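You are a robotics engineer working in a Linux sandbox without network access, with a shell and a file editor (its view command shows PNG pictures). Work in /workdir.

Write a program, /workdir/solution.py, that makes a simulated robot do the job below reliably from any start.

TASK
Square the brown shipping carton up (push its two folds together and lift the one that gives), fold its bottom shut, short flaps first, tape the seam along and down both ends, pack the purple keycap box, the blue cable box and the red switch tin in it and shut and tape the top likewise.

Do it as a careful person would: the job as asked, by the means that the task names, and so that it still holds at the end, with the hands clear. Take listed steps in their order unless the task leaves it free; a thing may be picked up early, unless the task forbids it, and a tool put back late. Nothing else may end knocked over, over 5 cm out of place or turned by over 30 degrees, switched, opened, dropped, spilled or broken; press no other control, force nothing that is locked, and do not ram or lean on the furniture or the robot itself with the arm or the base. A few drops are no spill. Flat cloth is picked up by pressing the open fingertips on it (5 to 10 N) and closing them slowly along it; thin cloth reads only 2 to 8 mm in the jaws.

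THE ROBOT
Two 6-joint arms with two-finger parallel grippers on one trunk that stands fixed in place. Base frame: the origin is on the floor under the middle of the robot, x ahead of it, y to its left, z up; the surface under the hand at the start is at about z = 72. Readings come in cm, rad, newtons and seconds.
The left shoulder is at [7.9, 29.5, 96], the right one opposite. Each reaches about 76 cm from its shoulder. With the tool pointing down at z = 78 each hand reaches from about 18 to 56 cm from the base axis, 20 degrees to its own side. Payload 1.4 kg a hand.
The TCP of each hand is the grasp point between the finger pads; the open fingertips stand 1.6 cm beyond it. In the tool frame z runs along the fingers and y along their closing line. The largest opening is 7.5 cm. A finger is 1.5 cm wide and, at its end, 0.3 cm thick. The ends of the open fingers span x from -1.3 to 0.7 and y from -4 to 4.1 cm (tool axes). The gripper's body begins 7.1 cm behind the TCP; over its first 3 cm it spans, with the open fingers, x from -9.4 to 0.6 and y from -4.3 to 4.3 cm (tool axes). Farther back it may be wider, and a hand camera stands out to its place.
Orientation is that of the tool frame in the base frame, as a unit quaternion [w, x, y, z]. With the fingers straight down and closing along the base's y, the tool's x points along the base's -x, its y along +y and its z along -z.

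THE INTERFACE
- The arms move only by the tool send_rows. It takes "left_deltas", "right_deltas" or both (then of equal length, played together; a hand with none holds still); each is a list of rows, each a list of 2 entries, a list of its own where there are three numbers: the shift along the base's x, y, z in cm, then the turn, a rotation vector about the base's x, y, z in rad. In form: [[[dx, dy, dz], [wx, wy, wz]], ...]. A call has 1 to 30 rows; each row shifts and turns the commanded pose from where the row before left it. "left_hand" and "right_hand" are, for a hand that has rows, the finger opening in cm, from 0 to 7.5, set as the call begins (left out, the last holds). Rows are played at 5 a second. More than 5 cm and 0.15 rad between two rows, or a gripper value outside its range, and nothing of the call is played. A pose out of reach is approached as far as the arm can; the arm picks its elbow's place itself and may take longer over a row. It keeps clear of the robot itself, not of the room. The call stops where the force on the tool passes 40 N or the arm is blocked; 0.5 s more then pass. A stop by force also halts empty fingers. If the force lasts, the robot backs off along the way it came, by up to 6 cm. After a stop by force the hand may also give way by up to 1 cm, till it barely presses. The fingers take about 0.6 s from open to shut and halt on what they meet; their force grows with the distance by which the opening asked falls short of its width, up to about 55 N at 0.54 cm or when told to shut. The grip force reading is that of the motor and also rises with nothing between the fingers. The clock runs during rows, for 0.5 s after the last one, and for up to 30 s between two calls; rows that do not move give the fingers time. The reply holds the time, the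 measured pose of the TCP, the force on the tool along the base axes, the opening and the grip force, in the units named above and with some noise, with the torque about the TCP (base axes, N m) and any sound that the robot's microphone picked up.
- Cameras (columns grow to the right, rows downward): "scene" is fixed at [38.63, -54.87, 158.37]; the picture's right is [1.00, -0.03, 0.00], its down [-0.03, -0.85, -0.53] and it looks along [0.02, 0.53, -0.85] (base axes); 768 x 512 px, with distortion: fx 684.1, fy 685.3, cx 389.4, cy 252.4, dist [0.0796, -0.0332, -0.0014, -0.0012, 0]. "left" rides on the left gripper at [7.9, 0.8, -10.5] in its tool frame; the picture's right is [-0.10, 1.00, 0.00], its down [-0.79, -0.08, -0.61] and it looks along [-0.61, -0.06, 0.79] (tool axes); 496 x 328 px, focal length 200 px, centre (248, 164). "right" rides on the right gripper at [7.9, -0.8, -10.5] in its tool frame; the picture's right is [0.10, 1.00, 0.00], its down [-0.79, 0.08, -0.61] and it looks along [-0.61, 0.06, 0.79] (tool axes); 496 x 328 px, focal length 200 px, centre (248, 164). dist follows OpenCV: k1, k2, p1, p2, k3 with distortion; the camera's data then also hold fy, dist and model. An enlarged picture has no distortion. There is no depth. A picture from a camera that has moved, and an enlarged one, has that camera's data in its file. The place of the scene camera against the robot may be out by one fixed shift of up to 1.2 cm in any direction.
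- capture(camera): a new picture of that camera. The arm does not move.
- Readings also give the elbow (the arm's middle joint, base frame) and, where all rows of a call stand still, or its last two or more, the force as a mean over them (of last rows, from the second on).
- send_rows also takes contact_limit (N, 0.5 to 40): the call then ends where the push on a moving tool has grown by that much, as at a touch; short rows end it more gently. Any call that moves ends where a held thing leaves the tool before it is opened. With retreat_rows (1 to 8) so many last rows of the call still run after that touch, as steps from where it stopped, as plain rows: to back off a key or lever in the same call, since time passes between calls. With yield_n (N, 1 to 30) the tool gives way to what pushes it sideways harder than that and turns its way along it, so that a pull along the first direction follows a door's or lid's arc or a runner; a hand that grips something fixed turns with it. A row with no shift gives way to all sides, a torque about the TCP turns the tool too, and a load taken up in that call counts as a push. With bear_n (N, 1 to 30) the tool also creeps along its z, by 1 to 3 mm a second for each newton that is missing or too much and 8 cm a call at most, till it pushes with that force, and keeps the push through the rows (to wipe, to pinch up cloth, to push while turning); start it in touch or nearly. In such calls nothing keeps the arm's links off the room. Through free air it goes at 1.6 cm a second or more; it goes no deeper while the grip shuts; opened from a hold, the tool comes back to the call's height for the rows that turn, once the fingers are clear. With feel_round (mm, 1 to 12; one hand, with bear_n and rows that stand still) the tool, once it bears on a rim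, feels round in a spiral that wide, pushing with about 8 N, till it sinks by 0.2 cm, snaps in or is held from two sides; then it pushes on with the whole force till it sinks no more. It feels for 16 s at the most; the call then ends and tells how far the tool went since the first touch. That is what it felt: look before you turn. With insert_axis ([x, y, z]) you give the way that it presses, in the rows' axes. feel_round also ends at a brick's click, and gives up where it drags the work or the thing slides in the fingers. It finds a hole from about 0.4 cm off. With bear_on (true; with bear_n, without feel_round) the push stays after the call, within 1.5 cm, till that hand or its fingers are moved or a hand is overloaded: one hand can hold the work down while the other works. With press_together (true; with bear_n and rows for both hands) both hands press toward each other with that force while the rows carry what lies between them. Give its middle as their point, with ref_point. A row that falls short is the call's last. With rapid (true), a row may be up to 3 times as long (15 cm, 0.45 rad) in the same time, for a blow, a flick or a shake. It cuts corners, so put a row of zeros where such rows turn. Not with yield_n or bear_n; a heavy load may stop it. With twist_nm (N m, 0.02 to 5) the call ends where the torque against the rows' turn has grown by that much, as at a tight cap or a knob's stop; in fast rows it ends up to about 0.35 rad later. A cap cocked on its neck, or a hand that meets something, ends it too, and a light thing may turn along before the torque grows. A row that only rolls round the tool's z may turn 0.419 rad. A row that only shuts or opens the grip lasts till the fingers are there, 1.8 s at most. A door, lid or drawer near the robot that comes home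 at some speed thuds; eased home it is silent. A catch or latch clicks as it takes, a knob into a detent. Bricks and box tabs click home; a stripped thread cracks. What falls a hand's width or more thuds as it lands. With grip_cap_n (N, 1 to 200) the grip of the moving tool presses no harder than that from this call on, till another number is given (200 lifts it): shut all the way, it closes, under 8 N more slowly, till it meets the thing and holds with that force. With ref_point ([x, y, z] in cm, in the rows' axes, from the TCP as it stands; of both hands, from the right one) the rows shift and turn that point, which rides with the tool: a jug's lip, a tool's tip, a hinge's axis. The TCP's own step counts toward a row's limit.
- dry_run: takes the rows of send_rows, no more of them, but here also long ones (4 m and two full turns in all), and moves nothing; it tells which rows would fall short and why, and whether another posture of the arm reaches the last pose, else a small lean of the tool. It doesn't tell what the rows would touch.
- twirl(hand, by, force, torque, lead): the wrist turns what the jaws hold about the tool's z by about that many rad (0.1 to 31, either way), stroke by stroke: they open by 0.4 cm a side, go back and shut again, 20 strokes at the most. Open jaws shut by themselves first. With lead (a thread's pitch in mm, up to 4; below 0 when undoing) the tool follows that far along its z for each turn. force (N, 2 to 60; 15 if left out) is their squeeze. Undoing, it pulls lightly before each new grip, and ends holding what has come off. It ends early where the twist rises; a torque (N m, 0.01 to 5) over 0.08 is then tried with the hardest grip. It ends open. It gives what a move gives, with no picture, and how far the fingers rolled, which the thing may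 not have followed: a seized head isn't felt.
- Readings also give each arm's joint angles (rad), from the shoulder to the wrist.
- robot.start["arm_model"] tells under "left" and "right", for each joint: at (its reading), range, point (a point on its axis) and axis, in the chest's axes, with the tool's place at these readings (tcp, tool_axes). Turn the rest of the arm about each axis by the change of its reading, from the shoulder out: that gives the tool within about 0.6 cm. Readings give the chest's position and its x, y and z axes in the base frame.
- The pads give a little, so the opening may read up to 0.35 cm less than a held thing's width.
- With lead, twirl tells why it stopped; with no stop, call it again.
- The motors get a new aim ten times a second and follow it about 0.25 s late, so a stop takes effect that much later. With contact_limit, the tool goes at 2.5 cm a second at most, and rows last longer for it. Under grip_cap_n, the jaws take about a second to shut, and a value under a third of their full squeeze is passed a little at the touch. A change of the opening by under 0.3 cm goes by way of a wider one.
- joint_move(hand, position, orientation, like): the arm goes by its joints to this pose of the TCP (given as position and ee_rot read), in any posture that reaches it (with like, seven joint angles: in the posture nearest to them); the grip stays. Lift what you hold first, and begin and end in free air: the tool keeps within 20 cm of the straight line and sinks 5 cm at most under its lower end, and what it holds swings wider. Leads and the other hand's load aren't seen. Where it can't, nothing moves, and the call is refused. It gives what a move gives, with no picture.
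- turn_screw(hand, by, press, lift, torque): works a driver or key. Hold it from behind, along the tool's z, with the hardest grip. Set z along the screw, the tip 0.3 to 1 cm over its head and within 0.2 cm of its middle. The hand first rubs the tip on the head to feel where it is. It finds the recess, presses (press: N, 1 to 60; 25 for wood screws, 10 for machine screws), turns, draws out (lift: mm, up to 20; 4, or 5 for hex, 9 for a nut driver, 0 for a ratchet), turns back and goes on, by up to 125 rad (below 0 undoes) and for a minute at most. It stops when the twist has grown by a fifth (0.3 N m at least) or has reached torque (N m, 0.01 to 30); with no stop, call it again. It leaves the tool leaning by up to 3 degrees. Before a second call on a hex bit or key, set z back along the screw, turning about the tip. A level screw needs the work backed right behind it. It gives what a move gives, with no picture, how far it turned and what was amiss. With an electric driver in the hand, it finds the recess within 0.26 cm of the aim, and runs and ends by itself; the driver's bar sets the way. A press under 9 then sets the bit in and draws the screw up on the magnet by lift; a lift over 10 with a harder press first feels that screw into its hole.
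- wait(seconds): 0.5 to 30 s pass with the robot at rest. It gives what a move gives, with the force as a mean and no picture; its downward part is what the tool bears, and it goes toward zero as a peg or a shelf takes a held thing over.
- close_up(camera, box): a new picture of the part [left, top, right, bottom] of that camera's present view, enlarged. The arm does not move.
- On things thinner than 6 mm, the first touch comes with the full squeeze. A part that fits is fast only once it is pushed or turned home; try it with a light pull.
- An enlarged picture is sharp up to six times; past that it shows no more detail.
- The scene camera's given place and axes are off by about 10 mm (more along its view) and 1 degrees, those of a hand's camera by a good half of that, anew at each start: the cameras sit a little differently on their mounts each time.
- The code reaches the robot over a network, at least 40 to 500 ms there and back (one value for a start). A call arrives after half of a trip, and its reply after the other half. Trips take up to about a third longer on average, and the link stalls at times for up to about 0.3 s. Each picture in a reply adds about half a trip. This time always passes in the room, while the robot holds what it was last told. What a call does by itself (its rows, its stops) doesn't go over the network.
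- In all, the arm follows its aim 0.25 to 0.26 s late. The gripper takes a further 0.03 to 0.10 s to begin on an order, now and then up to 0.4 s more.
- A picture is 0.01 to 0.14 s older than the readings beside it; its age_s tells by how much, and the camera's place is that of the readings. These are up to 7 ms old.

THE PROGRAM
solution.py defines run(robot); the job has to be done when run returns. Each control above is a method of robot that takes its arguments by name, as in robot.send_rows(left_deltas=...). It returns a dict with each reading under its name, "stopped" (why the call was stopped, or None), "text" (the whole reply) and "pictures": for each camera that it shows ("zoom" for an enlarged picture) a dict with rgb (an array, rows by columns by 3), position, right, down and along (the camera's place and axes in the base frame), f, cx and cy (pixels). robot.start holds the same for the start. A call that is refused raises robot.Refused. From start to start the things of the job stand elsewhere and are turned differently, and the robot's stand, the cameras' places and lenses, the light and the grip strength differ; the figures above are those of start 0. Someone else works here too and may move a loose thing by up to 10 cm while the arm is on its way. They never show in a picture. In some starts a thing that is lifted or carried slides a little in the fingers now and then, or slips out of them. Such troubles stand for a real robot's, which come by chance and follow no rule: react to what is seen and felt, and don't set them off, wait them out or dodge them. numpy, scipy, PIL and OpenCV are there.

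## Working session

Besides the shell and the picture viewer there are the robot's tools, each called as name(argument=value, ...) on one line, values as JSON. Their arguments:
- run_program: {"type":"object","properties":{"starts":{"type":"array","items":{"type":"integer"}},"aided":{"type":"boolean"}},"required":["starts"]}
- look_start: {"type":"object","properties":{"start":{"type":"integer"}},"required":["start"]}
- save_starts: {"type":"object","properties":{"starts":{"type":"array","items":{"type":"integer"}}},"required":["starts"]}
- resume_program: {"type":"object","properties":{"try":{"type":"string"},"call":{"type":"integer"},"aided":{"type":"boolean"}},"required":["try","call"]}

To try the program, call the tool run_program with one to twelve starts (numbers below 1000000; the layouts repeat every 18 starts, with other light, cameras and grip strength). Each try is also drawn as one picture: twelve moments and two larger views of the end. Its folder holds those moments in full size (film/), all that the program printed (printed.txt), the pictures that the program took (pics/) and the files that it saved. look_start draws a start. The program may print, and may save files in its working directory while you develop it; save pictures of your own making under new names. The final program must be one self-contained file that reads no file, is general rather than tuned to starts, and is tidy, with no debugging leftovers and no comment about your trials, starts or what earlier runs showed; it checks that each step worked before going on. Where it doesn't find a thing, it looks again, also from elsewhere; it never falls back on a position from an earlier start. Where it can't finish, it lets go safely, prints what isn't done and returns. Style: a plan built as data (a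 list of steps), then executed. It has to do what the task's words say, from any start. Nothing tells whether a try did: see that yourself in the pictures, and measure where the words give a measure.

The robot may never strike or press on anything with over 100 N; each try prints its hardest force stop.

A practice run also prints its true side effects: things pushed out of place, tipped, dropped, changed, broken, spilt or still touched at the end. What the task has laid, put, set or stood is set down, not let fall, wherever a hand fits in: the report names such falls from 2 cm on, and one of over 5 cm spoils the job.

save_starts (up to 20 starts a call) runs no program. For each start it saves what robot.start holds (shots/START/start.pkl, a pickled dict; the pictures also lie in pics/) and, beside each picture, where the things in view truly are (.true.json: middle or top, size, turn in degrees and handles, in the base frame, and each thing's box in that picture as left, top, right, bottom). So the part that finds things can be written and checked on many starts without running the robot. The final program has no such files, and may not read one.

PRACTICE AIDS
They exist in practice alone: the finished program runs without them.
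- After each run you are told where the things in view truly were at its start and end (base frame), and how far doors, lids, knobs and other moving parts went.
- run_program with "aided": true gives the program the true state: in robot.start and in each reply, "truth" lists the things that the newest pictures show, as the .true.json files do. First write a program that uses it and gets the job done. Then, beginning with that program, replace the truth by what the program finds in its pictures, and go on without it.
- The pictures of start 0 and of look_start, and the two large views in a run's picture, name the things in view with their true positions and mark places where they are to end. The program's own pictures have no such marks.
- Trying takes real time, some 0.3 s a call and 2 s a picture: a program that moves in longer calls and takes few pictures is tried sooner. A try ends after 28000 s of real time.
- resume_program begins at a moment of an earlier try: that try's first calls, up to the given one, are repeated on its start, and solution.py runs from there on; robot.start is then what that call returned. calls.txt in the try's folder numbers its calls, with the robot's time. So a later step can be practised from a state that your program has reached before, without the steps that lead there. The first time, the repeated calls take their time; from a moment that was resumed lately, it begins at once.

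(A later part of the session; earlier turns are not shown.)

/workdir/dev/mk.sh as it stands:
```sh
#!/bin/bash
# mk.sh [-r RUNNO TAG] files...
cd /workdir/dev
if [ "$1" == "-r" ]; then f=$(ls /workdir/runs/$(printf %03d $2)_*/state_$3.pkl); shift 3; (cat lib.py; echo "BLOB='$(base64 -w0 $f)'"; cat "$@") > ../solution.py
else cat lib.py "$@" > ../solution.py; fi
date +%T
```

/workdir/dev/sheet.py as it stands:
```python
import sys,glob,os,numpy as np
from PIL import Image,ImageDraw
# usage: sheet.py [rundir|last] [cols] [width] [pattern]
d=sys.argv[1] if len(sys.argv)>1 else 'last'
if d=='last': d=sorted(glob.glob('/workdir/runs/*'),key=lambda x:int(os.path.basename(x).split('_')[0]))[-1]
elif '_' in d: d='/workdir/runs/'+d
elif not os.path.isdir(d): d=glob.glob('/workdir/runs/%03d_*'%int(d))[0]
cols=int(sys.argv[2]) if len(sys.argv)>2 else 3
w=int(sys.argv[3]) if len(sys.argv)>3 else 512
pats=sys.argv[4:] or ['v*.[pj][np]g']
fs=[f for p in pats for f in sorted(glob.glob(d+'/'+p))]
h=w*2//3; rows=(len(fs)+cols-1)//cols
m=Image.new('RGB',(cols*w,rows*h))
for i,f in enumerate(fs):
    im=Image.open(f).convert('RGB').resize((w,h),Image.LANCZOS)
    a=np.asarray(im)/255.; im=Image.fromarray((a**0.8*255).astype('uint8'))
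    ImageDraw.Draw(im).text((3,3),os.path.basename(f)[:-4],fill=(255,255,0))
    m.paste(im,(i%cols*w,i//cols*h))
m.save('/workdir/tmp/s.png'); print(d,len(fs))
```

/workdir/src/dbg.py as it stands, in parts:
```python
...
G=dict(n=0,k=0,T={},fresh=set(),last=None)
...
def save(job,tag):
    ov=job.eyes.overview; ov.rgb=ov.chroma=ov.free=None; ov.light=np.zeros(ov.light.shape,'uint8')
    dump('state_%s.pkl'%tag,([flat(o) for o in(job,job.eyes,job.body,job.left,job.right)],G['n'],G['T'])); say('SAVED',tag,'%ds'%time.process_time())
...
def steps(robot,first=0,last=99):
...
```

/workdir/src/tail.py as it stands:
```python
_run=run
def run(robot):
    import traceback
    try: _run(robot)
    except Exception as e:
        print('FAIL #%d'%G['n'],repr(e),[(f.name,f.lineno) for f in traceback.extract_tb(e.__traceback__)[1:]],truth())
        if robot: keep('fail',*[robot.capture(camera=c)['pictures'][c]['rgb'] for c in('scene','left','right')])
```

```bash
cd /workdir; cat src/m_plan.py; ls runs/072_start104/pics | grep png | sed -n 38,70p | tr '\n' ' '
```

```text
    # ---- after a step has failed

    def let_go(self):
        """Take the push off both hands, back them out of the work and lay down what they hold."""
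        body = self.body
        with suppress(Trouble):
            body.move({arm: arm.pose for arm in body.arms})
        for arm in body.arms:
            if arm.gap < 1.2:
                arm.load = None
            if self.body.room(arm, arm.q, self.obstacles()) < 2:
                if arm.gap < 3 and not arm.load:
                    body.grip(arm, 4)
                with suppress(Trouble):
                    body.move({arm: self.way_out(arm)}, step=1.5)
        if self.right.load:
            self.put_gun()
        if self.left.load:
            self.put_down(*self.taken_from)
        self.stand_back()

    def take_stock(self):
        """Look which of the shapes that the step may have left the carton in it has."""
        if self.carton is None:
            return
        above = vec(*self.carton.centre[:2], BOARD + 12)
        pictures = [self.eyes.scene(above, 90), self.peer(self.left, above)]
        self.stand_back()
        fits = [self.fit_carton(shape, self.silhouette_search(shape, pictures[0]), pictures, 10, 8)
                for shape in (self.carton, *self.shapes)]
        seen, fit = max(fits, key=lambda found: found[1].count * found[1].share ** 3)
        if fit.share > .6:
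            self.carton = seen

    def way_out(self, arm):
        """Short steps that take a hand ever farther from what is round it."""
        boxes, way = self.obstacles(BOARD), [arm.want]
        shifts = [unit(shift) * 2 for shift in np.mgrid[-1:2, -1:2, 0:2].reshape(3, -1).T if shift.any()]
        for _ in range(5):
            p, R = way[-1]
            way.append(max(((p + shift, R) for shift in [-R[:, 2] * 2, *shifts]),
                           key=lambda pose: min(self.ease(arm, [pose], boxes, None), 3) - (pose[0] - p) @ R[:, 2] / 3))
        return way[1:]


# ---------------------------------------------------------------- the plan

def closing(side):
    return [(f'bend the left short flap of the {side} in', Job.crease, LEFT_END),
            (f'bend the right short flap of the {side} in', Job.crease, RIGHT_END),
            (f'fold the short flaps of the {side} shut', Job.fold_ends),
            (f'fold the far long flap of the {side}', Job.fold_side, FAR_SIDE),
            (f'fold the near long flap of the {side}', Job.fold_side, NEAR_SIDE),
            (f'tape the {side}', Job.seal)]


PLAN = [('find the flat carton', Job.calibrate),
        ('find the tape gun and the things to pack', Job.survey),
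        ('make room on the board', Job.make_room),
        ('lay the tape gun ready', Job.turn_gun),
        ('square the carton up', Job.square),
        ('stand the carton bottom up', Job.stand),
        ('true the corners', Job.carry_by_ends, FOLD_AT),
        *closing('bottom'),
        ('turn the carton over', Job.turn_over),
        *[(f'pack the {item.name}', Job.pack, item.name) for item in ITEMS],
        *closing('top'),
        ('put the tape gun back', Job.return_gun),
        ('take the hands away', Job.stand_back)]


def attempt(job, name, action, *arguments):
    """Do one step, with up to four tries. Tells whether it worked."""
    failures = Trouble, job.body.robot.Refused
    job.shapes = [job.carton] if job.carton else []
    for _ in range(4):
        try:
            action(job, *arguments)
            return True
        except failures as trouble:
            print(f'Could not {name}: {trouble}')
            DEBUG_TROUBLE(job)
        for _ in range(3):
            try:
                job.let_go()
                job.take_stock()
                break
            except failures as trouble:
                print(f'Could not get clear: {trouble}')
    return False


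def run(robot):
    job = Job(robot)
    for done, step in enumerate(PLAN):
        if not attempt(job, *step):
            print('Not done:', '; '.join(name for name, *_ in PLAN[done:]))
            return
    print('The carton is packed and taped.')
105_left.png 107_zoom.png 108_left.png 112_zoom.png 113_left.png 134_zoom.png 136_left.png 139_zoom.png 141_right.png 142_zoom.png 144_zoom.png 145_right.png 158_zoom.png 159_right.png 160_zoom.png 164_zoom.png 165_left.png 166_right.png 175_zoom.png 176_left.png 177_right.png 181_zoom.png 182_left.png 183_right.png 203_zoom.png 204_left.png 205_right.png 207_zoom.png 208_left.png 209_right.png 221_zoom.png 222_left.png 223_right.png 
```

```bash
cd /workdir; cat src/b_arms.py
```

```text
# ---------------------------------------------------------------- arms

LOW = vec(-2.58, -1.53, .7, -1.533, -1.533, -2.055)
HIGH = vec(2.58, 2.05, 3.05, 1.533, 1.533, 2.055)
STIFFNESS = vec(80, 80, 80, 10, 10, 10)             # N m per rad
MOST_LAG = .48                                      # a joint that lags by more counts as blocked
CHEST = stack([((4, 0, 88), np.eye(3), (12, 42.5, 2))])


def hand_parts(gap):
    """The gripper as groups of balls in the tool frame; each group spans a convex part."""
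    def finger(side, *corners):
        return [(x, side * (gap / 2 + y), z, .2) for x, z, thick in corners for y in (.2, thick - .2)]
    ends = (.5, 1.4, .4), (-.5, 1.4, .4), (.5, -.5, .7), (-2.3, -.5, .7), (.5, -2.3, 1), (-4, -2.3, 1)
    knee = (.5, -4.2, 1.8), (-3, -4.2, 1.8), (-5.8, -4.2, 1.8)
    root = (.5, -6.3, 2.6), (-3, -6.3, 2.6), (-6.3, -6.3, 2.6), (-9.6, -6.1, 2.6)
    parts = [finger(side, *knee, *rest) for side in (1, -1) for rest in (ends, root)]
    parts.append([(x, y, -8.1, 1.1) for x in (-.5, -3.2, -6, -8.7) for y in (-3.5, 0, 3.5)])
    parts.append([(-4.5, 0, z, 2.9) for z in (-11, -14)])
    parts.append([(x, 0, -12.5, .7) for x in (0, 2, 4, 6)] + [(8.9, 0, -12.3, 2)])
    return [np.array(part) for part in parts]


class Arm:
    """One arm's kinematics and commanded state. Joint angles are those that the motors read."""

    def __init__(self, name, sign):
        self.name, self.sign = name, sign
        self.base = vec(6, 30 * sign, 96)
        self.zero, self.shift, self.mount = np.zeros(6), np.zeros(3), np.zeros(6)
        self.friction = vec(7, 21, 17, 13, 9, 11) / 1000
        self.load = None                            # weight, its centre and its balls, in the tool frame
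        self.read = self.q = self.command = self.want = self.gap = self.rest = None
        self.slip, self.bias, self.push = np.zeros(6), np.zeros(6), np.zeros(6)

    def chain(self, q, shift=0):
        """Points and axes of the six joints, and the tool's pose."""
        q = np.degrees(q)
        turret = rz(q[0])
        upper, fore, wrist = (turret @ ry(a) for a in (q[1], q[1] + q[2] - 90, q[1] + q[2] + q[3] - 90))
        R = wrist @ rz(q[4]) @ rx(q[5]) @ ry(90)
        points = np.cumsum([self.base + shift, turret[:, 0] * 2, upper[:, 2] * 26.4, fore @ (24.5, 0, 6),
                            wrist[:, 0] * 7.4, np.zeros(3)], axis=0)
        axes = np.array([Z, *[turret[:, 1]] * 3, wrist[:, 2], R[:, 2]])
        return points, axes, (points[5] + R @ (4.4, 0, 16.63), R)

    def inverse(self, p, R):
        w = p - R @ (4.4, 0, 16.63) - self.base
        M = rz(-bearing(w)) @ R @ ry(-90)
        pitch = (np.arctan2(-M[2, 0], M[0, 0]) + 2) % (2 * np.pi) - 2
        out, up = np.hypot(w[0], w[1]) - 2 - 7.4 * np.cos(pitch), w[2] + 7.4 * np.sin(pitch)
        upper, fore = 26.4, np.hypot(24.5, 6)
        bend = np.arccos(np.clip((out ** 2 + up ** 2 - upper ** 2 - fore ** 2) / (2 * upper * fore), -1, 1))
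        shoulder = np.arctan2(out, up) - np.arctan2(fore * np.sin(bend), upper + fore * np.cos(bend))
        elbow = bend + np.arctan2(6, 24.5)
        return vec(np.arctan2(w[1], w[0]), shoulder, elbow, pitch + np.pi / 2 - shoulder - elbow,
                   np.arcsin(np.clip(M[1, 0], -1, 1)), np.arctan2(-M[1, 2], M[1, 1]))

    def place(self, q):
        """Where the tool truly is at these readings."""
        return self.chain(q + self.zero, self.shift)[2]

    def jacobian(self, q, at=None):
        points, axes, (p, _) = self.chain(q + self.zero, self.shift)
        return np.c_[np.cross(axes, ((p if at is None else at) - points) / 100), axes].T

    def limits(self):
        return np.maximum(LOW, LOW - .03 - self.zero), np.minimum(HIGH, HIGH + .03 - self.zero)

    def margin(self, goal):
        """How far the joints stay from their ends at a pose; below zero it is out of reach."""
        q = self.inverse(goal[0] - self.shift, goal[1]) - self.zero
        low, high = self.limits()
        return min((q - low).min(), (high - q).min())

    def joints(self, goal):
        """Readings for a true pose. At a joint's end the tool leans rather than miss its place."""
        p, R = goal[:2]
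        low, high = self.limits()
        free = self.inverse(p - self.shift, R) - self.zero
        q = np.clip(free, low, high)
        weight = vec(1, 1, 1, .02, .02, .02)
        for _ in range(8 if (q != free).any() else 0):
            now = self.place(q)
            miss = np.r_[(p - now[0]) / 100, rotvec(R @ now[1].T)] * weight
            system = np.vstack([self.jacobian(q) * weight[:, None], np.eye(6) * .005])
            q = q + lsq_linear(system, np.r_[miss, np.zeros(6)], (low - q - 1e-9, high - q + 1e-9), method='bvls').x
        return q

    def parts(self, q, gap=None):
        """Hand, links and load as groups of balls."""
        points, axes, pose = self.chain(q + self.zero, self.shift)
        _, shoulder, elbow, wrist, yoke, _ = points
        ridge = elbow + unit(np.cross(wrist - elbow, axes[1])) * 6
        links = [[(*yoke, 3.8), (*(yoke + axes[4] * 6.5), 4), (*wrist, 4.5)],
                 [(*p, 3.5) for p in np.linspace(wrist, ridge, 6)],
                 [(*p, 4.5) for p in np.linspace(shoulder, elbow, 6)] + [(*ridge, 4.5)]]
        tool = hand_parts(self.gap if gap is None else gap) + ([self.load[2]] if self.load else [])
        return [carry(part, *pose) for part in tool] + [np.array(link) for link in links]

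    def balls(self, q, gap=None):
        return np.vstack(self.parts(q, gap))

    def weight(self, R):
        """The wrench that bears the load."""
        if not self.load:
            return np.zeros(6)
        return np.r_[Z, np.cross(R @ self.load[1] / 100, Z)] * self.load[0]

    def aim(self, pose, push):
        """The command that brings the soft joints to a pose against friction, load and the wanted push."""
        q = self.joints(pose)
        self.slip = np.clip(self.slip + (q - self.q) / .004, -1, 1)
        self.q, self.want, self.push = q, pose, push
        lead = self.slip * self.friction + self.bias + self.jacobian(q).T @ (push + self.weight(pose[1])) / STIFFNESS
        return self.chain(np.clip(q + lead, LOW, HIGH))[2]

    def felt(self, at):
        """The force that the tool puts on the world at a point, from the lag of the joints."""
        torque = (self.lag - self.slip * self.friction / 2) * STIFFNESS
        torque -= self.jacobian(self.read).T @ self.weight(self.pose[1])
        trust = 1 / (self.friction * STIFFNESS)
        return np.linalg.lstsq(self.jacobian(self.read, at)[:3].T * trust[:, None], torque * trust, rcond=None)[0]

    def sync(self):
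        """Take the measured pose as the wanted one."""
        self.q, self.want = self.read, self.pose
        self.slip, self.bias, self.push = np.zeros(6), np.zeros(6), np.zeros(6)

    def by(self, shift, turn=np.eye(3)):
        return self.want[0] + shift, turn @ self.want[1]

    @property
    def pose(self):
        return self.place(self.read)

    @property
    def lag(self):
        return self.inverse(*self.command) - self.read

    @property
    def tip(self):
        p, R = self.pose
        return p + 1.6 * R[:, 2]

    @property
    def away(self):
        return self.place(self.rest)

    def choose_rest(self, eye):
        """Choose a posture out at the side that hides little of the work from a camera."""
        rays = np.mgrid[22:63:4, -46:39:4, BOARD:BOARD + 21:20].reshape(3, -1).T - eye
        rays /= np.linalg.norm(rays, axis=1, keepdims=True)

        def hidden(q):
            balls = self.balls(q)
            return (np.linalg.norm(np.cross(rays[:, None], balls[:, :3] - eye), axis=2) < balls[:, 3] + 2).any(1).mean()
        self.rest = min((vec(self.sign * swing, *fold, 0, 0) for swing in (.8, 1.1, 1.4, 1.6)
                         for fold in ((-.25, 1.65, 1.15), (.1, 2.1, .5), (.45, 1.7, .3), (-.5, 2.4, .1))),
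                        key=lambda q: hidden(q) + abs(q[0]) / 30)


class Body:
    """Both arms, moved together through the robot's calls."""

    def __init__(self, robot):
        self.robot = robot
        self.left, self.right = self.arms = Arm('left', 1), Arm('right', -1)
        self.note(robot.start)
        for arm in self.arms:
            arm.sync()
            arm.command = arm.pose
            arm.choose_rest(vec(*robot.start['pictures']['scene']['position']))

    def note(self, reply):
        for arm in self.arms:
            if arm.name + '_position' in reply:
                R = Rotation.from_quat(np.roll(reply[arm.name + '_ee_rot'], -1)).as_matrix()
                arm.read = arm.inverse(vec(*reply[arm.name + '_position']), R)
                arm.gap = reply[arm.name + '_finger_gap']
        return reply

    def call(self, name, **arguments):
        return self.note(getattr(self.robot, name)(**arguments))

    def other(self, arm):
        return self.right if arm is self.left else self.left

    def play(self, paths, grips=None, **options):
        """Send lists of commanded poses, one list for each moving arm."""
        rows = {arm: [arm.command] for arm in paths}
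        for poses in zip(*paths.values()):
            last = [rows[arm][-1] for arm in paths]
            n = 1 + int(max(max(norm(b[0] - a[0]) / 4.8, norm(rotvec(b[1] @ a[1].T)) / .145)
                            for a, b in zip(last, poses)))
            for arm, a, b in zip(paths, last, poses):
                rows[arm] += [between(a, b, (i + 1) / n) for i in range(n)]
        options.update({arm.name + '_hand': float(gap) for arm, gap in (grips or {}).items()})
        for arm, poses in rows.items():
            options[arm.name + '_deltas'] = [[(b[0] - a[0]).tolist(), rotvec(b[1] @ a[1].T).tolist()]
                                             for a, b in zip(poses, poses[1:31])]
        reply = self.call('send_rows', **options)
        text, stopped = reply['text'], reply['stopped']
        ended = re.search(r'(?:stopped in|as far as the arm can:) rows? (\d+)', text)
        done = int(ended.group(1)) if ended else 30
        for arm, poses in rows.items():
            arm.command = arm.chain(arm.read)[2] if stopped else poses[min(done, len(poses) - 1)]
            if arm.name + ' hand out of reach' in text:
                arm.command = between(poses[done - 1], arm.command, .3)
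                self.reset(arm)
        emptied = [arm for arm in self.arms if f'({arm.name} hand): the held thing left' in text]
        let_go = emptied and not any(arm.load for arm in emptied)
        short = any(float(cm) > 1 or float(rad) > .1 for cm, rad in re.findall(r'short by ([\d.]+) cm and ([\d.]+) rad', text))
        if short or stopped and not let_go:
            for arm in paths:
                arm.sync()
            for arm in emptied:
                arm.load = None
            raise (Blocked if 'blocked' in text else Trouble)(stopped or 'a move fell short')
        rest = {arm: poses[done + 1:] for arm, poses in rows.items()}
        if any(rest.values()):
            self.play(rest)

    def reset(self, arm):
        """Bring an arm's commanded pose back to its measured one."""
        p, R = arm.chain(arm.read)[2]
        with suppress(self.robot.Refused):
            self.call('joint_move', hand=arm.name, position=p.tolist(),
                      orientation=np.roll(Rotation.from_matrix(R).as_quat(), 1).tolist())
            arm.command = p, R

    def move(self, goals, grips=None, step=3., turn=6.5, hold=1, **options):
        """Go straight through goals (one or a list for each arm), by at most so much a row."""
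        goals = {arm: goal if isinstance(goal, list) else [goal] for arm, goal in goals.items()}
        for arm in grips or {}:
            goals.setdefault(arm, [(*arm.want, arm.push)])
        paths = {arm: [] for arm in goals}
        for i in range(max(map(len, goals.values()))):
            legs = {}
            for arm, way in goals.items():
                p, R, *push = way[min(i, len(way) - 1)]
                legs[arm] = arm.want, (p, R), arm.push, np.r_[(*push, np.zeros(6))][:6]
            n = max(max(norm(b[0] - a[0]) / step, np.degrees(norm(rotvec(b[1] @ a[1].T))) / turn, norm(g - f) / 2.5)
                    for a, b, f, g in legs.values())
            shares = np.linspace(0, 1, int(n - 1e-6) + 2)[1:]
            for arm, (a, b, f, g) in legs.items():
                paths[arm] += [arm.aim(between(a, b, t), f + (g - f) * t) for t in shares]
        self.play({arm: path + path[-1:] * hold for arm, path in paths.items()}, grips, **options)

    def both(self, stages, **pace):
        """Move both arms through stages, each of which has a goal for either arm."""
        self.move({arm: [stage[arm] for stage in stages] for arm in self.arms}, **pace)

    def grip(self, arm, gap):
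        self.move({}, {arm: gap}, hold=4)

    def shut(self, arm, squeeze=200):
        self.move({}, {arm: 0}, hold=6, grip_cap_n=squeeze)

    def settle(self, *arms):
        """Take out what the joints' friction has left of a move in free air."""
        off = [arm for arm in arms if norm(arm.pose[0] - arm.place(arm.q)[0]) > .2]
        for arm in off:
            miss = arm.q - arm.read
            large = np.abs(miss) > vec(2, 2, 2, 4, 4, 4) / 1000
            arm.slip = np.where(large, np.sign(miss), arm.slip)
            arm.bias = np.clip(arm.bias + large * miss * .8, -arm.friction, arm.friction)
        if off:
            self.play({arm: [arm.aim(arm.want, arm.push)] * 2 for arm in off})

    def room(self, arm, q, boxes, gap=None):
        return self.clearances(arm, q, boxes, gap).min()

    def clearances(self, arm, q, boxes, gap=None):
        """An arm's clearance from each of some boxes, from the chest, from its own upper arm and from the other arm."""
        *hand, wrist, forearm, upper = arm.parts(q, gap)
        balls = np.vstack([*hand, wrist, forearm, upper])
        return np.r_[box_gap(balls, boxes, 0), box_gap(balls[:-len(upper)], CHEST),
                     ball_gap(np.vstack(hand), upper) - 1, self.apart(arm, q, balls)]

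    def apart(self, arm, q, balls=None):
        """How much nearer an arm may come to the other one."""
        other = self.other(arm)
        return ball_gap(arm.balls(q) if balls is None else balls, other.balls(other.q)) - 4

    def travel(self, arm, goal, boxes, gap=None):
        """Go to a pose by the joints, round whatever is in the way."""
        start, end = arm.q, arm.joints(goal)
        wide = max(arm.gap, gap or 0)
        grips = None if gap is None or abs(gap - arm.gap) < .15 else {arm: gap}
        if norm(end - start) < .02 and not grips:
            return
        first, last = (self.clearances(arm, q, boxes, wide) - .3 for q in (start, end))

        def spread(way, pace):
            return np.vstack([np.linspace(a, b, int(np.abs((b - a) * (2, 2, 2, 1, 1, 1)).max() / pace) + 2)[1:]
                              for a, b in zip(way, way[1:])])

        def clear(way):
            steps = spread(way, .08)
            return all((self.clearances(arm, q, boxes, wide)
                        > np.minimum(first + 4 * norm(q - start), last + 4 * norm(q - end)).clip(max=2)).all()
                       for q in np.vstack([steps[2::5], steps]))
        rng = np.random.default_rng(0)
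        for attempt in range(400):
            way = [start, end]
            if attempt:
                reach = min(.25 + attempt / 80, 1)
                lift = vec(0, -.7, 0, 0, 0, 0) * rng.random() + rng.normal(size=6) * vec(.25, .15, .3, .4, .3, .3)
                way[1:1] = [np.clip(start + (end - start) * t + (lift + rng.normal(size=6) * .1) * reach, *arm.limits())
                            for t in (rng.uniform(0, .4), rng.uniform(.6, 1))]
            if clear(way):
                arm.bias = np.zeros(6)
                path = [arm.aim(arm.place(q), np.zeros(6)) for q in spread(way, .13)]
                return self.play({arm: path + path[-1:]}, grips)
        raise Trouble(f'no free way for the {arm.name} arm')
```

```bash
cd /workdir; python3 dev/sheet.py 072_start104 4 400 'pics/09*_zoom.png' 'pics/09*_left.png' 'pics/10*_zoom.png' 'pics/10*_left.png' 'pics/11*_zoom.png' 'pics/11*_left.png'; ls runs/072_start104/pics/{09,10,11}*.png
```

```text
/workdir/runs/072_start104 8
runs/072_start104/pics/090_zoom.png
runs/072_start104/pics/091_left.png
runs/072_start104/pics/104_zoom.png
runs/072_start104/pics/105_left.png
runs/072_start104/pics/107_zoom.png
runs/072_start104/pics/108_left.png
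runs/072_start104/pics/112_zoom.png
runs/072_start104/pics/113_left.png
```

View /workdir/tmp/s.png

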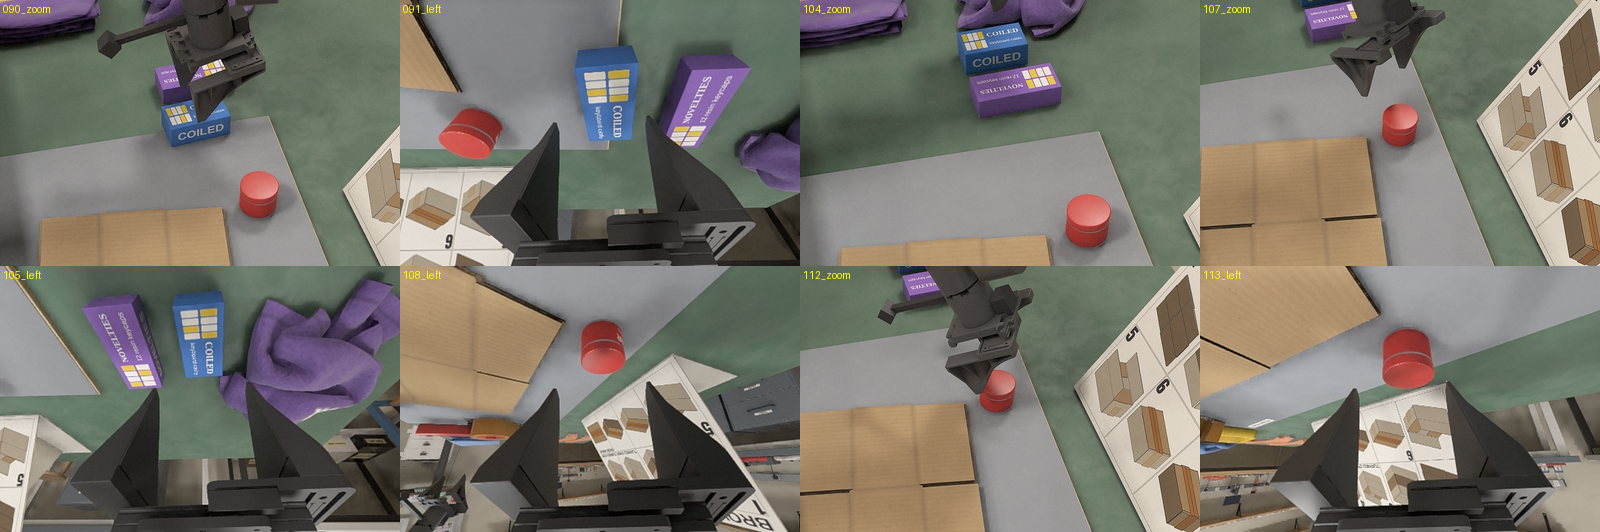

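```bash
cd /workdir; ls runs/072_start100/film; cat > /tmp/ends.py <<'E'
import sys,glob
from PIL import Image, ImageDraw
run=sys.argv[1]
ds=sorted(glob.glob(f'/workdir/runs/{run}_start*'))
W,H=480,320
S=Image.new('RGB',(W*4,H*((len(ds)+3)//4)))
for i,d in enumerate(ds):
    f=sorted(glob.glob(d+'/film/*'))
    f=[x for x in f if 'end' not in x.split('/')[-1]] or f
    im=Image.open(f[-1]).convert('RGB').resize((W,H))
    ImageDraw.Draw(im).text((4,4),d.split('start')[-1],fill=(255,255,0))
    S.paste(im,((i%4)*W,(i//4)*H))
S.save('/workdir/tmp/s.png')
E
python3 /tmp/ends.py 072; cat src/l_pack.py
```

```text
00_0s.png
01_47s.png
02_89s.png
03_157s.png
04_217s.png
05_321s.png
06_447s.png
07_645s.png
08_841s.png
09_1039s.png
10_1213s.png
11_1370s.png
    # ---- moving the carton between both hands

    def clamp(self, place, height, force, out=0, roll=0):
        """Goals with the open left fingers and the shut right ones on the end walls of a carton at a place."""
        axes, lean = rz(place[2]), np.interp(roll, (0, 60, 90, 120, 180), (35, 0, 0, -30, -38))
        holds = {self.left: axes @ ry(roll) @ rx(lean) @ frame(-Y, -Z), self.right: rz(-15) @ rx(-35) @ frame(Y, Z) @ rz(-135)}
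        return {arm: tip(vec(*place[:2], BOARD + height) + axes[:, 1] * arm.sign * (10.9 + out), R, -axes[:, 1] * arm.sign * force)
                for arm, R in holds.items()}

    def close_in(self, height):
        """Bring both hands lightly against the end walls."""
        body = self.body
        self.approach(self.see_carton, lambda: self.clamp(self.carton.place, height, 0, 3.5), {self.left: 7.5, self.right: 0})
        body.move(self.clamp(self.carton.place, height, 0, 1))
        body.settle(*body.arms)
        body.move(self.clamp(self.carton.place, height, 8), step=.5)

    def slide_carton(self, place):
        """Slide the carton to a place once its short flaps keep it square."""
        height = 11 if self.carton.stance == 'standing' else 5.5
        self.close_in(height)
        self.body.both([self.clamp(at, height, 8) for at in np.linspace(self.carton.place, place, 8)]
                       + [self.clamp(place, height, 0), self.clamp(place, height, 0, 3.5)], step=1.2, turn=4)
        self.carton = replace(self.carton, x=place[0], y=place[1], turn=place[2])
        if self.see_carton() > 3:
            raise Trouble('the carton did not slide to its place')

    def turn_over(self):
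        """Clamp the carton between its end walls, lift it, roll it over with the left hand and set it on its bottom."""
        def through(*stages):
            self.body.both([self.clamp(*stage) for stage in stages], step=1.2, turn=5)
            say(stages[-1][1:], truth()[:45], (self.left.tip - self.right.tip) @ rz(stages[-1][0][2]))
        if self.carton.stance == 'upright':
            return
        turned = Carton(*PACK_AT, 'upright', 90)
        self.slide_carton((43, -8, 0))
        self.close_in(10.8)
        place = self.carton.place
        through((place, 10.8, 14))
        through((place, 15.5, 14))
        through(*[(place, 15.5, 14, 0, roll) for roll in range(15, 181, 15)])
        self.shapes.append(turned)
        through((PACK_AT, 9, 14, 0, 180), (PACK_AT, 6.3, 14, 0, 180))
        through((PACK_AT, 6.3, 0, 0, 180), (PACK_AT, 7, 0, 4, 180))
        self.carton = turned
        self.see_carton(3)

    # ---- packing

    def way_in(self, item, depth):
        """The left hand's poses from above the flaps down to an item's place, each as clear of the card as can be."""
        arm, carton, boxes = self.left, self.carton, stack(self.carton.boxes()[0::3] + self.carton.boxes()[1::3])
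        lowest = max(BOARD + 3.5, BOARD + 1.6 + item.size[2] - depth) - carton.at(0, 0, 0)[2]

        def pose(up, across, pitch):
            low = ramp(up, lowest + 10, lowest + 3)
            return tip(carton.at(across, item.slot * (.5 + low / 2), up),
                       carton.axes @ rx(12 * np.sign(item.slot) * low) @ ry(pitch) @ DOWN)
        way, last = [], vec(-3.5, 4)
        for up in np.linspace(lowest, 12.5, 10):
            last = max(last + np.mgrid[-1:1.1:1 / 3, -9:4:3].reshape(2, -1).T,
                       key=lambda option: min(self.ease(arm, [pose(up, *option)], boxes, 6), 1.6) - norm((option - last) / (30, 150)))
            way.append(pose(up, *last))
        return way[::-1]

    def packed(self, item):
        """Whether the left hand, from above, sees an item's colour through the carton's mouth."""
        picture = self.peer(self.left, self.carton.centre)
        points = np.array([self.carton.at(a, b, item.size[2] - 9.1) for a in np.arange(-7, 7.1, .5) for b in np.arange(-10, 10.1, .5)])
        area = picture.sample(picture.tones[item.tone] * picture.free, picture.project(points)).sum() / 4
        say(item.tone, area); keep('in', picture)
        return area > 5

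    def pack(self, name):
        """See that an item gets into the carton; one that was lost on the way may be there already."""
        item = self.items[name]
        self.have_at(PACK_AT)
        self.go(self.right, self.right.away)
        if not (self.on_its_way is item and self.packed(item)):
            self.put_in(item)
            if not self.packed(item):
                raise Trouble(f'the {name} is not in the carton')
        del self.items[name]

    def put_in(self, item):
        """Take an item and set it down in its place in the carton."""
        arm, body = self.left, self.body
        if not self.ready(item):
            self.set_aside(item)
        depth = self.pick(item, self.packing_grasps(item))[4]
        self.on_its_way = item
        self.approach(self.see_carton, lambda: {arm: self.way_in(item, depth)[0]}, None)
        way = self.way_in(item, depth)
        self.check_grip(arm, item.size[1], item.name)
        body.move({arm: way[0]})
        body.settle(arm)
        body.move({arm: way[:-1]}, step=1.2)
        body.move({arm: way[-1]}, step=.4)
        st(arm, G['T'].get(item.name, {}).get('centre'))
        arm.load = None
        body.grip(arm, item.size[1] + .9)
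        body.move({arm: way[::-1]}, step=2)
```

View /workdir/tmp/s.png

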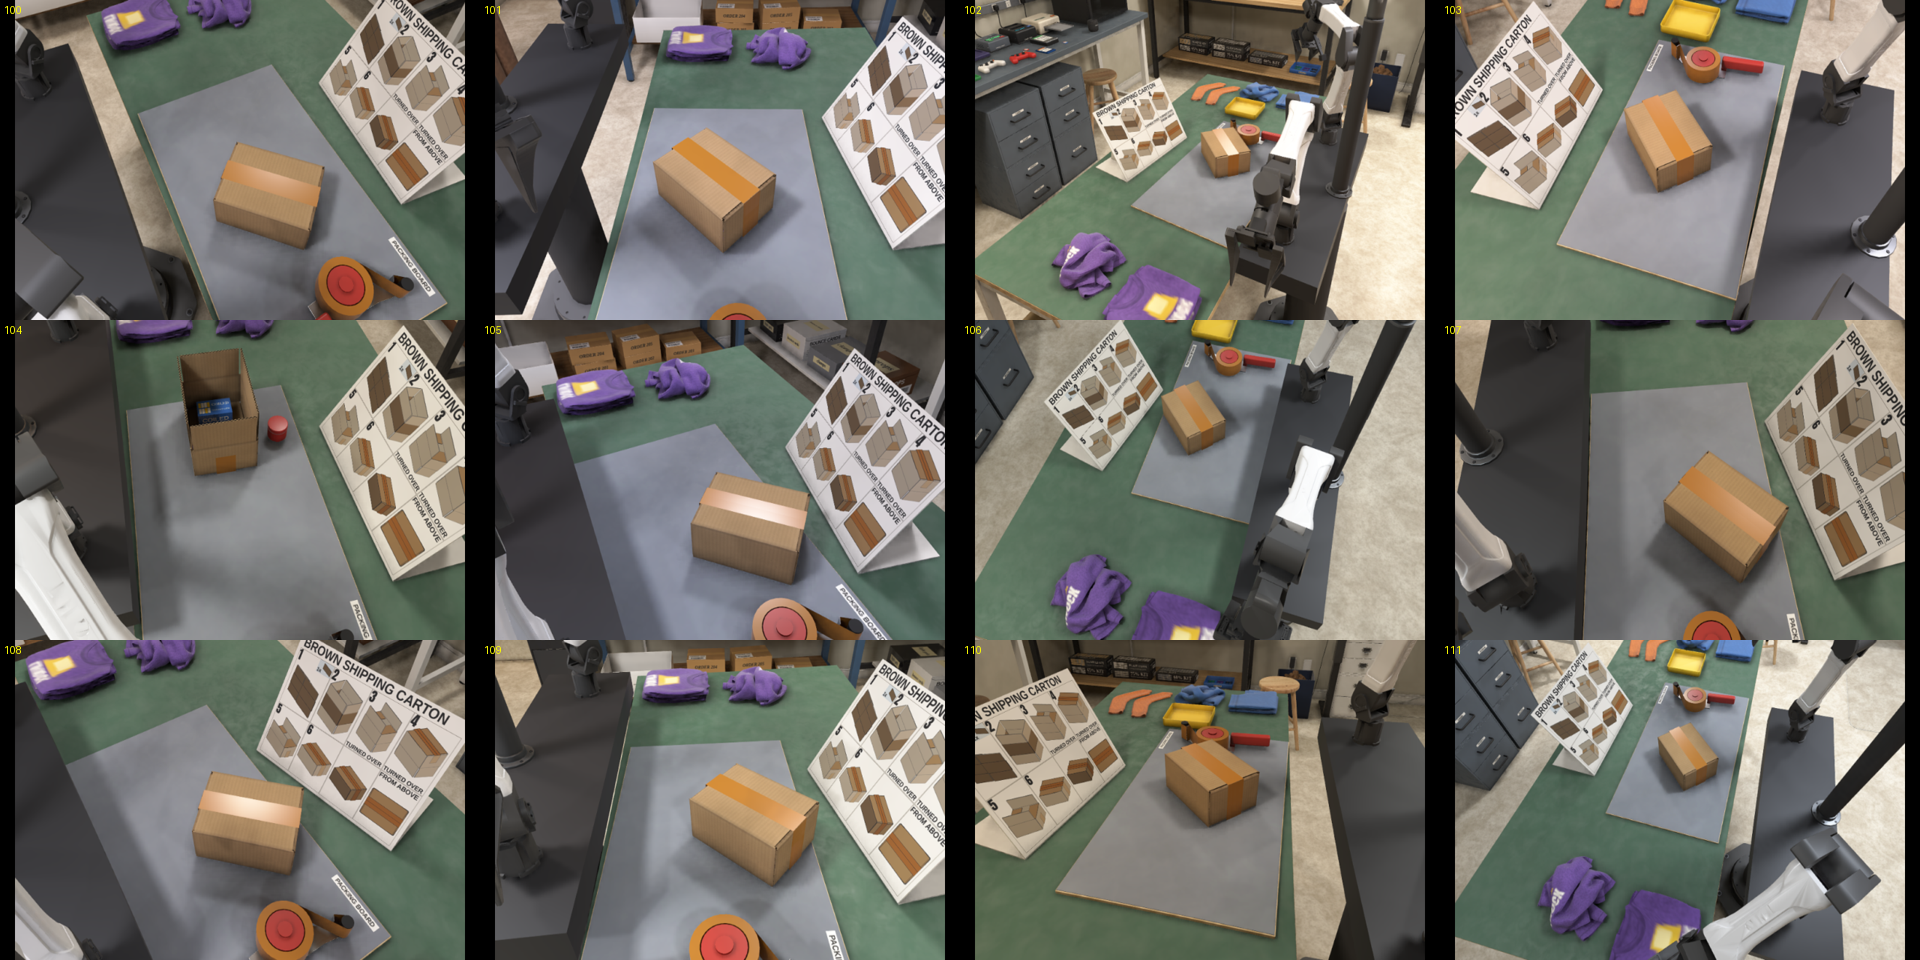

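```bash
cd /workdir/src; cat dbg.py | cut -c1-200; cat mk.sh t1.py; cat e_job.py
```

```text
import pickle, base64, time, zlib
from PIL import Image
np.set_printoptions(precision=1,suppress=True,linewidth=190)
G=dict(n=0,k=0,T={},fresh=set(),last=None)
def DEBUG_FIT(pics,uv,sup,kinds): G['last']=(pics,uv,sup,kinds)
def overlay():
    pics,uvs,sup,kinds=G['last']; out=[]; k=0
    for pic,uv in zip(pics,uvs):
        im=(pic.rgb*(.65+.35*pic.free[...,None])).astype('uint8')
        for p in np.clip(uv,-99,9999):
            cv2.circle(im,tuple(np.rint(p*4).astype(int).tolist()),int(im.shape[1]/100),((0,255,0) if kinds[k] else (0,255,255)) if sup[k]>.4 else ((255,0,0) if kinds[k] else (255,0,255)),-1,shift=2);
        out.append(im)
    return out
def keep(name,*ims):
    for im in ims or overlay():
        G['k']+=1; Image.fromarray(getattr(im,'rgb',im)).save('v%03d_%s.jpg'%(G['k'],name),quality=90)
def DEBUG_CAL(job,fit,pics):
    say('cal',len(pics),'%.2f'%fit.share,fit.x[:6],fit.x[13:19],fit.x[28:34],truth()[:28])
_call=Body.call
def call(self,name,**k):
    G['n']+=1; r=_call(self,name,**k); G['r']=r
    if 'truth' in r:
        G['fresh']=set()
        for t in r['truth']:
            n=t['name'].replace('brown shipping carton','c'); G['T'][n]=t; G['fresh'].add(n)
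    if name=='send_rows':
        extra=[l for l in r['text'].split('\n') if not l.startswith(('clock','left_','right_','chest','stops so far','left joints allow','right joints allow','heard: rip'))]
        if extra: print('  [%d]'%G['n'],' | '.join(extra)[:300])
    return r
Body.call=call
def truth():
    T=G['T']; o=[]
    if 'c' not in T or 'c back wall' not in T: return ''
    f=lambda n:'' if n in G['fresh'] else '?'
    g=lambda n:('%d%s'%(T[n]['now'],f(n)) if n in T else '-')
    return 'T%s %s %d t%d w%s b %s t %s'%(f('c')+f('c back wall'),(vec(*T['c']['centre'])+T['c back wall']['centre'])/2,wrap(T['c']['yaw']+90,180),T['c']['tilt'],g('c back wall'),*[' '.join(g('c %s %s
def say(*a): print('#%d'%G['n'],*a)
def st(arm,tag=''): say(tag,arm.name[0],arm.pose[0],'err',arm.pose[0]-arm.want[0],np.degrees(rotvec(arm.pose[1]@arm.want[1].T)).round(0),'felt',arm.felt(arm.tip),'gap',arm.gap)
def flat(o): return {k:v for k,v in o.__dict__.items() if k not in('body','eyes','left','right','robot','arms')}
class P(pickle.Pickler):
    def persistent_id(s,o): return o.__name__ if isinstance(o,type) and globals().get(o.__name__) is o else None
class U(pickle.Unpickler):
    def persistent_load(s,n): return globals()[n]
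def dump(name,o):
    with open(name,'wb') as f: P(f).dump(o)
def save(job,tag):
    ov=job.eyes.overview; ov.rgb=ov.chroma=ov.free=None; ov.light=np.zeros(ov.light.shape,'uint8')
    dump('state_%s.pkl'%tag,([flat(o) for o in(job,job.eyes,job.body,job.left,job.right)],G['n'],G['T'])); say('SAVED',tag,'%ds'%time.process_time())
def begin(robot):
    if 'BLOB' not in globals(): return Job(robot)
    import io
    ds,G['n'],G['T']=U(io.BytesIO(zlib.decompress(base64.b64decode(BLOB)))).load()
    job,eyes,body,l,r=os_=[c.__new__(c) for c in(Job,Eyes,Body,Arm,Arm)]
    for o,d in zip(os_,ds): o.__dict__.update(d)
    job.body=eyes.body=body; job.eyes=eyes; job.left=body.left=l; job.right=body.right=r; body.arms=(l,r); body.robot=robot
    vars(job).setdefault('on_its_way',None); vars(job).setdefault('shapes',[]); body.call('wait',seconds=.5); return job
def DEBUG_SPOT(thing,fit):
    t=G['T'].get(thing.name,G['T'].get('red '+thing.name,{}))
    if fit is None: say('spot',thing.name,'none'); return
    bad=fit.share<.75 or (t and norm(fit.x[:2]-vec(*t['centre'][:2])-(rz(t['yaw'])[:2,:2]@(3.25,.78) if 'gun' in thing.name else 0))>1.1)
    if bad or G.get('v'): say('spot',thing.name[:4],fit.x,'%.2f'%fit.share,fit.count,t.get('centre'),t.get('yaw')); keep(thing.name[:4])
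def DEBUG_CARTON(c,fit,pics):
    say('see',c.centre,'%d w%d'%(c.turn,c.corner),c.flaps.round(),'%.2f'%fit.share,fit.count,truth()); keep('c%d'%G['n'])
def DEBUG_TROUBLE(job):
    import traceback,sys
    e=sys.exc_info()[1]; G.setdefault('tr',[]).append('#%d %s %s'%(G['n'],str(e)[:90],[(f.name,f.lineno) for f in traceback.extract_tb(e.__traceback__)[1:4]]))
    say('TROUBLE',G['tr'][-1],truth()); keep('fail%d'%G['n'],job.eyes.scene(vec(42,-10,BOARD),90),*map(job.eyes.hand,job.body.arms))
    if len(G['tr'])>=G.get('max',5): raise RuntimeError('too many troubles')
def steps(robot,first=0,last=99):
    import builtins,io
    log=open('log.txt','w'); real=builtins.print
    globals()['print']=lambda *a,**k:real(*a,file=log,flush=True)
    marks=[]
    try:
        job=G['job']=begin(robot)
        for i,step in list(enumerate(PLAN))[first:last+1]:
            say('STEP',i,step[0])
            if not attempt(job,*step): real('GAVE UP',i,step[0]); break
            save(job,str(i)); marks.append('%d:%d'%(i,G['n']))
    finally:
        globals()['print']=real; real(*marks[-2:],'clock',G['r'].get('clock'),truth()); [real(t) for t in G.get('tr',[])]
#!/bin/bash
# mk.sh [-r RUNDIR TAG] test.py   (dev build)
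cd /workdir/src
B=""
if [ "$1" == "-r" ]; then f=$(ls /workdir/runs/$2/state_$3.pkl /workdir/runs/$2_*/state_$3.pkl 2>/dev/null); shift 3; B="BLOB='$(python3 -c "import zlib,base64;print(base64.b64encode(zlib.compress(open('$f','rb').read())).decode())")'"; fi
(cat [a-z]_*.py dbg.py; echo "$B"; cat "$@" tail.py) > ../solution.py
python3 -m py_compile ../solution.py; date +%T
def run(robot): G['max']=4; steps(robot)
# ---------------------------------------------------------------- the job

SHELF = vec(38, 28, BOARD)          # round here the things to pack wait, clear of the work on the carton
FOLD_AT = 44, -10, 2                # x, y and turn of the carton for folding its flaps
PACK_AT = 38.5, -1, -4              # the same for packing
TAPING_HOLD = ry(-20) @ rz(180) @ DOWN      # the hand in the axes of the gun while it tapes
ITEMS = (Item('purple keycap box', 'purple', (11.5, 5.2, 3.), -6.),
         Item('blue cable box', 'blue', (9., 5., 3.6), 6.),
         Item('red switch tin', 'red', (5.2, 5.2, 4.2), 0.))


class Job:
    """What is known of the things, and the steps that work on them."""

    def __init__(self, robot):
        self.body = Body(robot)
        self.eyes = Eyes(self.body)
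        self.left, self.right = self.body.arms
        self.board = self.carton = self.bare = self.taken_from = self.on_its_way = self.gun_home = self.gun_hold = None
        self.shapes = []                            # what else the carton may look like if the present step fails
        self.gun = Gun(None, None, 0)
        self.items = {item.name: replace(item) for item in ITEMS}

    # ---- getting about

    def obstacles(self, floor=BOARD + 6, but=None):
        """The carton, all that lies on the table, and whatever stands behind the board."""
        boxes = [(vec(60, 0, floor - 50), np.eye(3), (100, 200, 50))]
        if self.board is not None:
            axes = rz(self.board[2])
            behind = vec(*self.board[:2], BOARD) + axes @ (X * 25 + ry(25) @ (10, 0, 15))
            boxes += [(behind, axes @ ry(25), (10, 24, 15))] + self.carton.boxes()
        things = [thing for thing in (self.gun, *self.items.values()) if thing.x is not None and thing is not but]
        return stack(boxes + [box for thing in things for box in thing.bulk()])

    def go(self, arm, goal, gap=None):
        self.body.travel(arm, goal, self.obstacles(), gap)

    def stand_back(self):
        for arm in sorted(self.body.arms, key=lambda arm: -arm.pose[0][2]):
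            self.go(arm, arm.away)

    # ---- calibration

    def viewpoints(self, arm, target, count):
        """Postures that see the target with the wrist in as many different positions as can be."""
        rng, boxes, options = np.random.default_rng(1), self.obstacles(BOARD + 11), []
        for _ in range(4000):
            q = rng.uniform((-1.2, -.2, .7, -.2, -1.2, -1.9), (1.2, 1, 2.3, 1.4, 1.2, 1.9))
            R = arm.place(q)[1]
            pose = target - R @ (Eyes.SIGHT * rng.uniform(27, 36) + Eyes.LENS), R
            if (R @ Eyes.SIGHT)[2] < -.45 and arm.margin(pose) > .12 and len(options) < 150:
                q = arm.joints(pose)
                if self.body.room(arm, q, boxes) > 2:
                    options.append(q)
        chosen, information = [], np.eye(15)

        def gain(q):
            J, R = arm.jacobian(q), arm.place(q)[1]
            rows = np.block([[J[:3] * 1.75, np.eye(3), R, np.zeros((3, 3))], [J[3:], np.zeros((3, 6)), R]])
            return rows.T @ rows * 25
        for _ in range(min(count, len(options))):
            chosen.append(max(options, key=lambda q: np.linalg.slogdet(information + gain(q))[1]))
            information = information + gain(chosen[-1])
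        return sorted(chosen, key=lambda q: q[5])

    def find_flat(self, picture):
        """The rough x, y and turn of the flat carton in a picture; failing that, the hands look as well."""
        pictures, middle = [picture], vec(42, -15, BOARD)
        for arm in None, *self.body.arms:
            if arm:
                pictures.append(self.peer(arm, middle + Y * arm.sign * 10))
                self.go(arm, arm.away)
            self.eyes.learn_grey(pictures, middle)
            card = plan_view(pictures, 'card', middle, 60, BOARD + 1)
            score, *place = match(card, middle, rectangle(24.8, 36, 3), range(-60, 120, 3))
            if score > .5:
                return place
        raise Trouble('no flat carton in sight')

    def calibrate(self):
        """Find board and flat carton, and from many views of them the errors of joints and cameras."""
        body, eyes = self.body, self.eyes
        rest = {arm: arm.read for arm in body.arms}
        self.stand_back()
        pictures = [eyes.scene()]
        x, y, turn = self.find_flat(pictures[0])
        middle = vec(x, y, BOARD)
        plan = np.maximum(*(plan_view(pictures, tone, middle, 52, BOARD) for tone in ('board', 'card')))
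        board = match(plan, middle, rectangle(44, 76, 5), range(-12, 13, 2))[1:]

        def model(x):
            self.carton = Carton(*(x[:2] + rz(x[2])[:2, 1] * 7.5), x[2])
            self.board, eyes.scene_error = x[3:6], x[6:12] + np.r_[eyes.overview.given[1][2] * x[12], 0, 0, 0]
            for arm, errors in zip(body.arms, x[13:].reshape(2, 15)):
                arm.zero, arm.mount = np.radians(errors[:6]), errors[9:]
                arm.shift = errors[6:9] + Z * x[12] + arm.chain(rest[arm])[2][0] - arm.chain(rest[arm] + arm.zero)[2][0]
            return self.carton.boxes(), board_rim(*self.board), [eyes.true_pose(picture) for picture in fitted]
        guess = np.r_[x, y, turn, board, np.zeros(37)]
        arm_spread = [.6, .6, .8, 4, 1.7, .7] + [.4] * 3 + [.4, .4, .6, .5, .5, .5]
        spread = np.diag([2, 2, 3, 2.5, 3, 3, .9, .9, 1.3, .8, .8, .8, .3] + arm_spread * 2)
        fitted = pictures
        state = fit_edges(model, guess, spread, fitted)
        model(state.x)
        views = []
        for arm in body.arms:
            lags = [arm.friction]
            for q in self.viewpoints(arm, self.carton.centre, 8):
                self.body.travel(arm, arm.place(q), self.obstacles(BOARD + 9), 7.5)
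                lags.append(arm.lag * arm.slip)
                views.append(eyes.hand(arm))
            arm.friction = np.clip(np.mean(lags, axis=0), .003, .03)
            self.go(arm, arm.away)
        eyes.learn_grey(views, vec(*self.board[:2], BOARD))
        for picture in views:
            fitted = [picture]
            fit = fit_edges(model, state.x, state.spread * 1.15, fitted, spans=(36, 8), pitch=1.5)
            if fit.share > .6:
                state, pictures = fit, pictures + [picture]
        fitted = pictures
        fit = fit_edges(model, guess, spread, fitted, spans=(8, 6), start=state.x)
        model(fit.x)
        DEBUG_CAL(self, fit, pictures)
        if fit.share < .6 or min(sum(p.camera == arm.name for p in pictures) for arm in body.arms) < 4:
            raise Trouble('the cameras do not agree on where the carton lies')
        for arm in body.arms:
            arm.want = arm.place(arm.q)
```

```bash
cd /workdir/src; cp ../solution.py /workdir/tmp/solution_072.py; cp -r /workdir/src /workdir/tmp/src_072; cat > t2.py <<'E'
def run(robot):
    G['max']=3; steps(robot,0,2)
E
./mk.sh t2.py
```

```text
10:30:32
```

run_program(starts=[104], aided=true)

```text
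start 104: the program ran to its end; ended at 214 s after 116 calls; force stops 0; side effects: none; picture: runs/073_start104/film.png
truly, at the start (base frame, cm): purple keycap box middle [35.2, 11.8, 74.4], turned 154.0 degrees; brown shipping carton inside top [31.4, -10.9, 80.7], turned -99.0 degrees; blue cable box middle [49.5, 12.6, 74.7], turned 4.0 degrees; red switch tin middle [54.0, -3.8, 75.0], turned 119.0 degrees; folded purple t-shirt middle [29.5, 49.9, 75.1], turned -89.0 degrees; folded purple t-shirt middle [29.2, 50.2, 73.0], turned -91.0 degrees; brown shipping carton back wall middle [33.1, -26.4, 74.0], turned to 178.0 degrees (shut 90.0, open 0.0); packing board middle [37.9, -24.3, 72.4], turned -92.0 degrees; brown shipping carton back bottom flap middle [24.6, -25.0, 74.0], turned to 0.0 degrees (shut 90.0, open 0.0); brown shipping carton right wall middle [32.6, -29.4, 73.3], turned to 2.0 degrees (shut 90.0, open 0.0); brown shipping carton back top flap middle [41.6, -27.8, 74.0], turned to 0.0 degrees (shut 90.0, open 0.0); brown shipping carton left wall middle [36.0, -8.6, 73.7], turned to 2.0 degrees (shut 90.0, open 0.0); brown shipping carton front bottom flap middle [27.0, -10.2, 73.1], turned to 0.0 degrees (shut 90.0, open 0.0); brown shipping carton right bottom flap middle [24.5, -28.0, 73.3], turned to -0.0 degrees (shut 90.0, open 0.0); brown shipping carton front top flap middle [44.0, -13.0, 73.1], turned to 0.0 degrees (shut 90.0, open 0.0); brown shipping carton right top flap middle [40.7, -30.7, 73.3], turned to -0.0 degrees (shut 90.0, open 0.0)
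truly, at the end (base frame, cm): purple keycap box middle [51.6, 22.7, 73.5], turned -179.0 degrees; brown shipping carton inside top [31.4, -10.9, 80.7], turned -99.0 degrees; blue cable box middle [51.1, 31.8, 73.8], turned 1.0 degrees; red switch tin middle [53.2, -4.0, 75.0], turned 119.0 degrees; folded blue shorts middle [28.5, -97.0, 74.3], turned -89.0 degrees; folded blue shorts middle [27.0, -96.8, 72.7], turned -91.0 degrees; red tape gun middle [35.4, -53.0, 75.8], turned 3.0 degrees; yellow tray middle [52.2, -75.5, 73.5], turned -90.0 degrees; folded purple t-shirt middle [29.5, 49.9, 75.1], turned -89.0 degrees; folded purple t-shirt middle [29.2, 50.2, 73.0], turned -91.0 degrees; blue shorts middle [52.1, -97.3, 73.9], its own corners (two of the hem, then the upper outer ends) [[50.3, -96.2, 72.2], [59.0, -108.5, 73.1], [62.6, -92.4, 73.6], [61.2, -98.2, 72.1]], the middle of its top edge [60.8, -96.2, 72.9], 31% lying open
truly, parts that move: brown shipping carton back wall turns from 90 (shut) to 0 (open) degrees: 178 at the start, 178 to 178 on the way, 178 at the end; brown shipping carton back bottom flap turns from 90 (shut) to 0 (open) degrees: 0 at the start, 0 to 0 on the way, 0 at the end; brown shipping carton right wall turns from 90 (shut) to 0 (open) degrees: 2 at the start, 2 to 2 on the way, 2 at the end; brown shipping carton back top flap turns from 90 (shut) to 0 (open) degrees: 0 at the start, 0 to 0 on the way, 0 at the end; brown shipping carton left wall turns from 90 (shut) to 0 (open) degrees: 2 at the start, 2 to 2 on the way, 2 at the end; brown shipping carton front bottom flap turns from 90 (shut) to 0 (open) degrees: 0 at the start, 0 to 0 on the way, 0 at the end; brown shipping carton right bottom flap turns from 90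 (shut) to 0 (open) degrees: -0 at the start, -0 to -0 on the way, -0 at the end; brown shipping carton front top flap turns from 90 (shut) to 0 (open) degrees: 0 at the start, 0 to 0 on the way, 0 at the end
1:47 2:116 clock 214.4 T?? [ 34.3 -19.   73.5] -9 t0 w178? b 0? 0? 0? 0? t 0? 0? 0? 0?
#100 a move fell short [('make_room', 1308), ('set_aside', 1301), ('put_down', 1255)]
```

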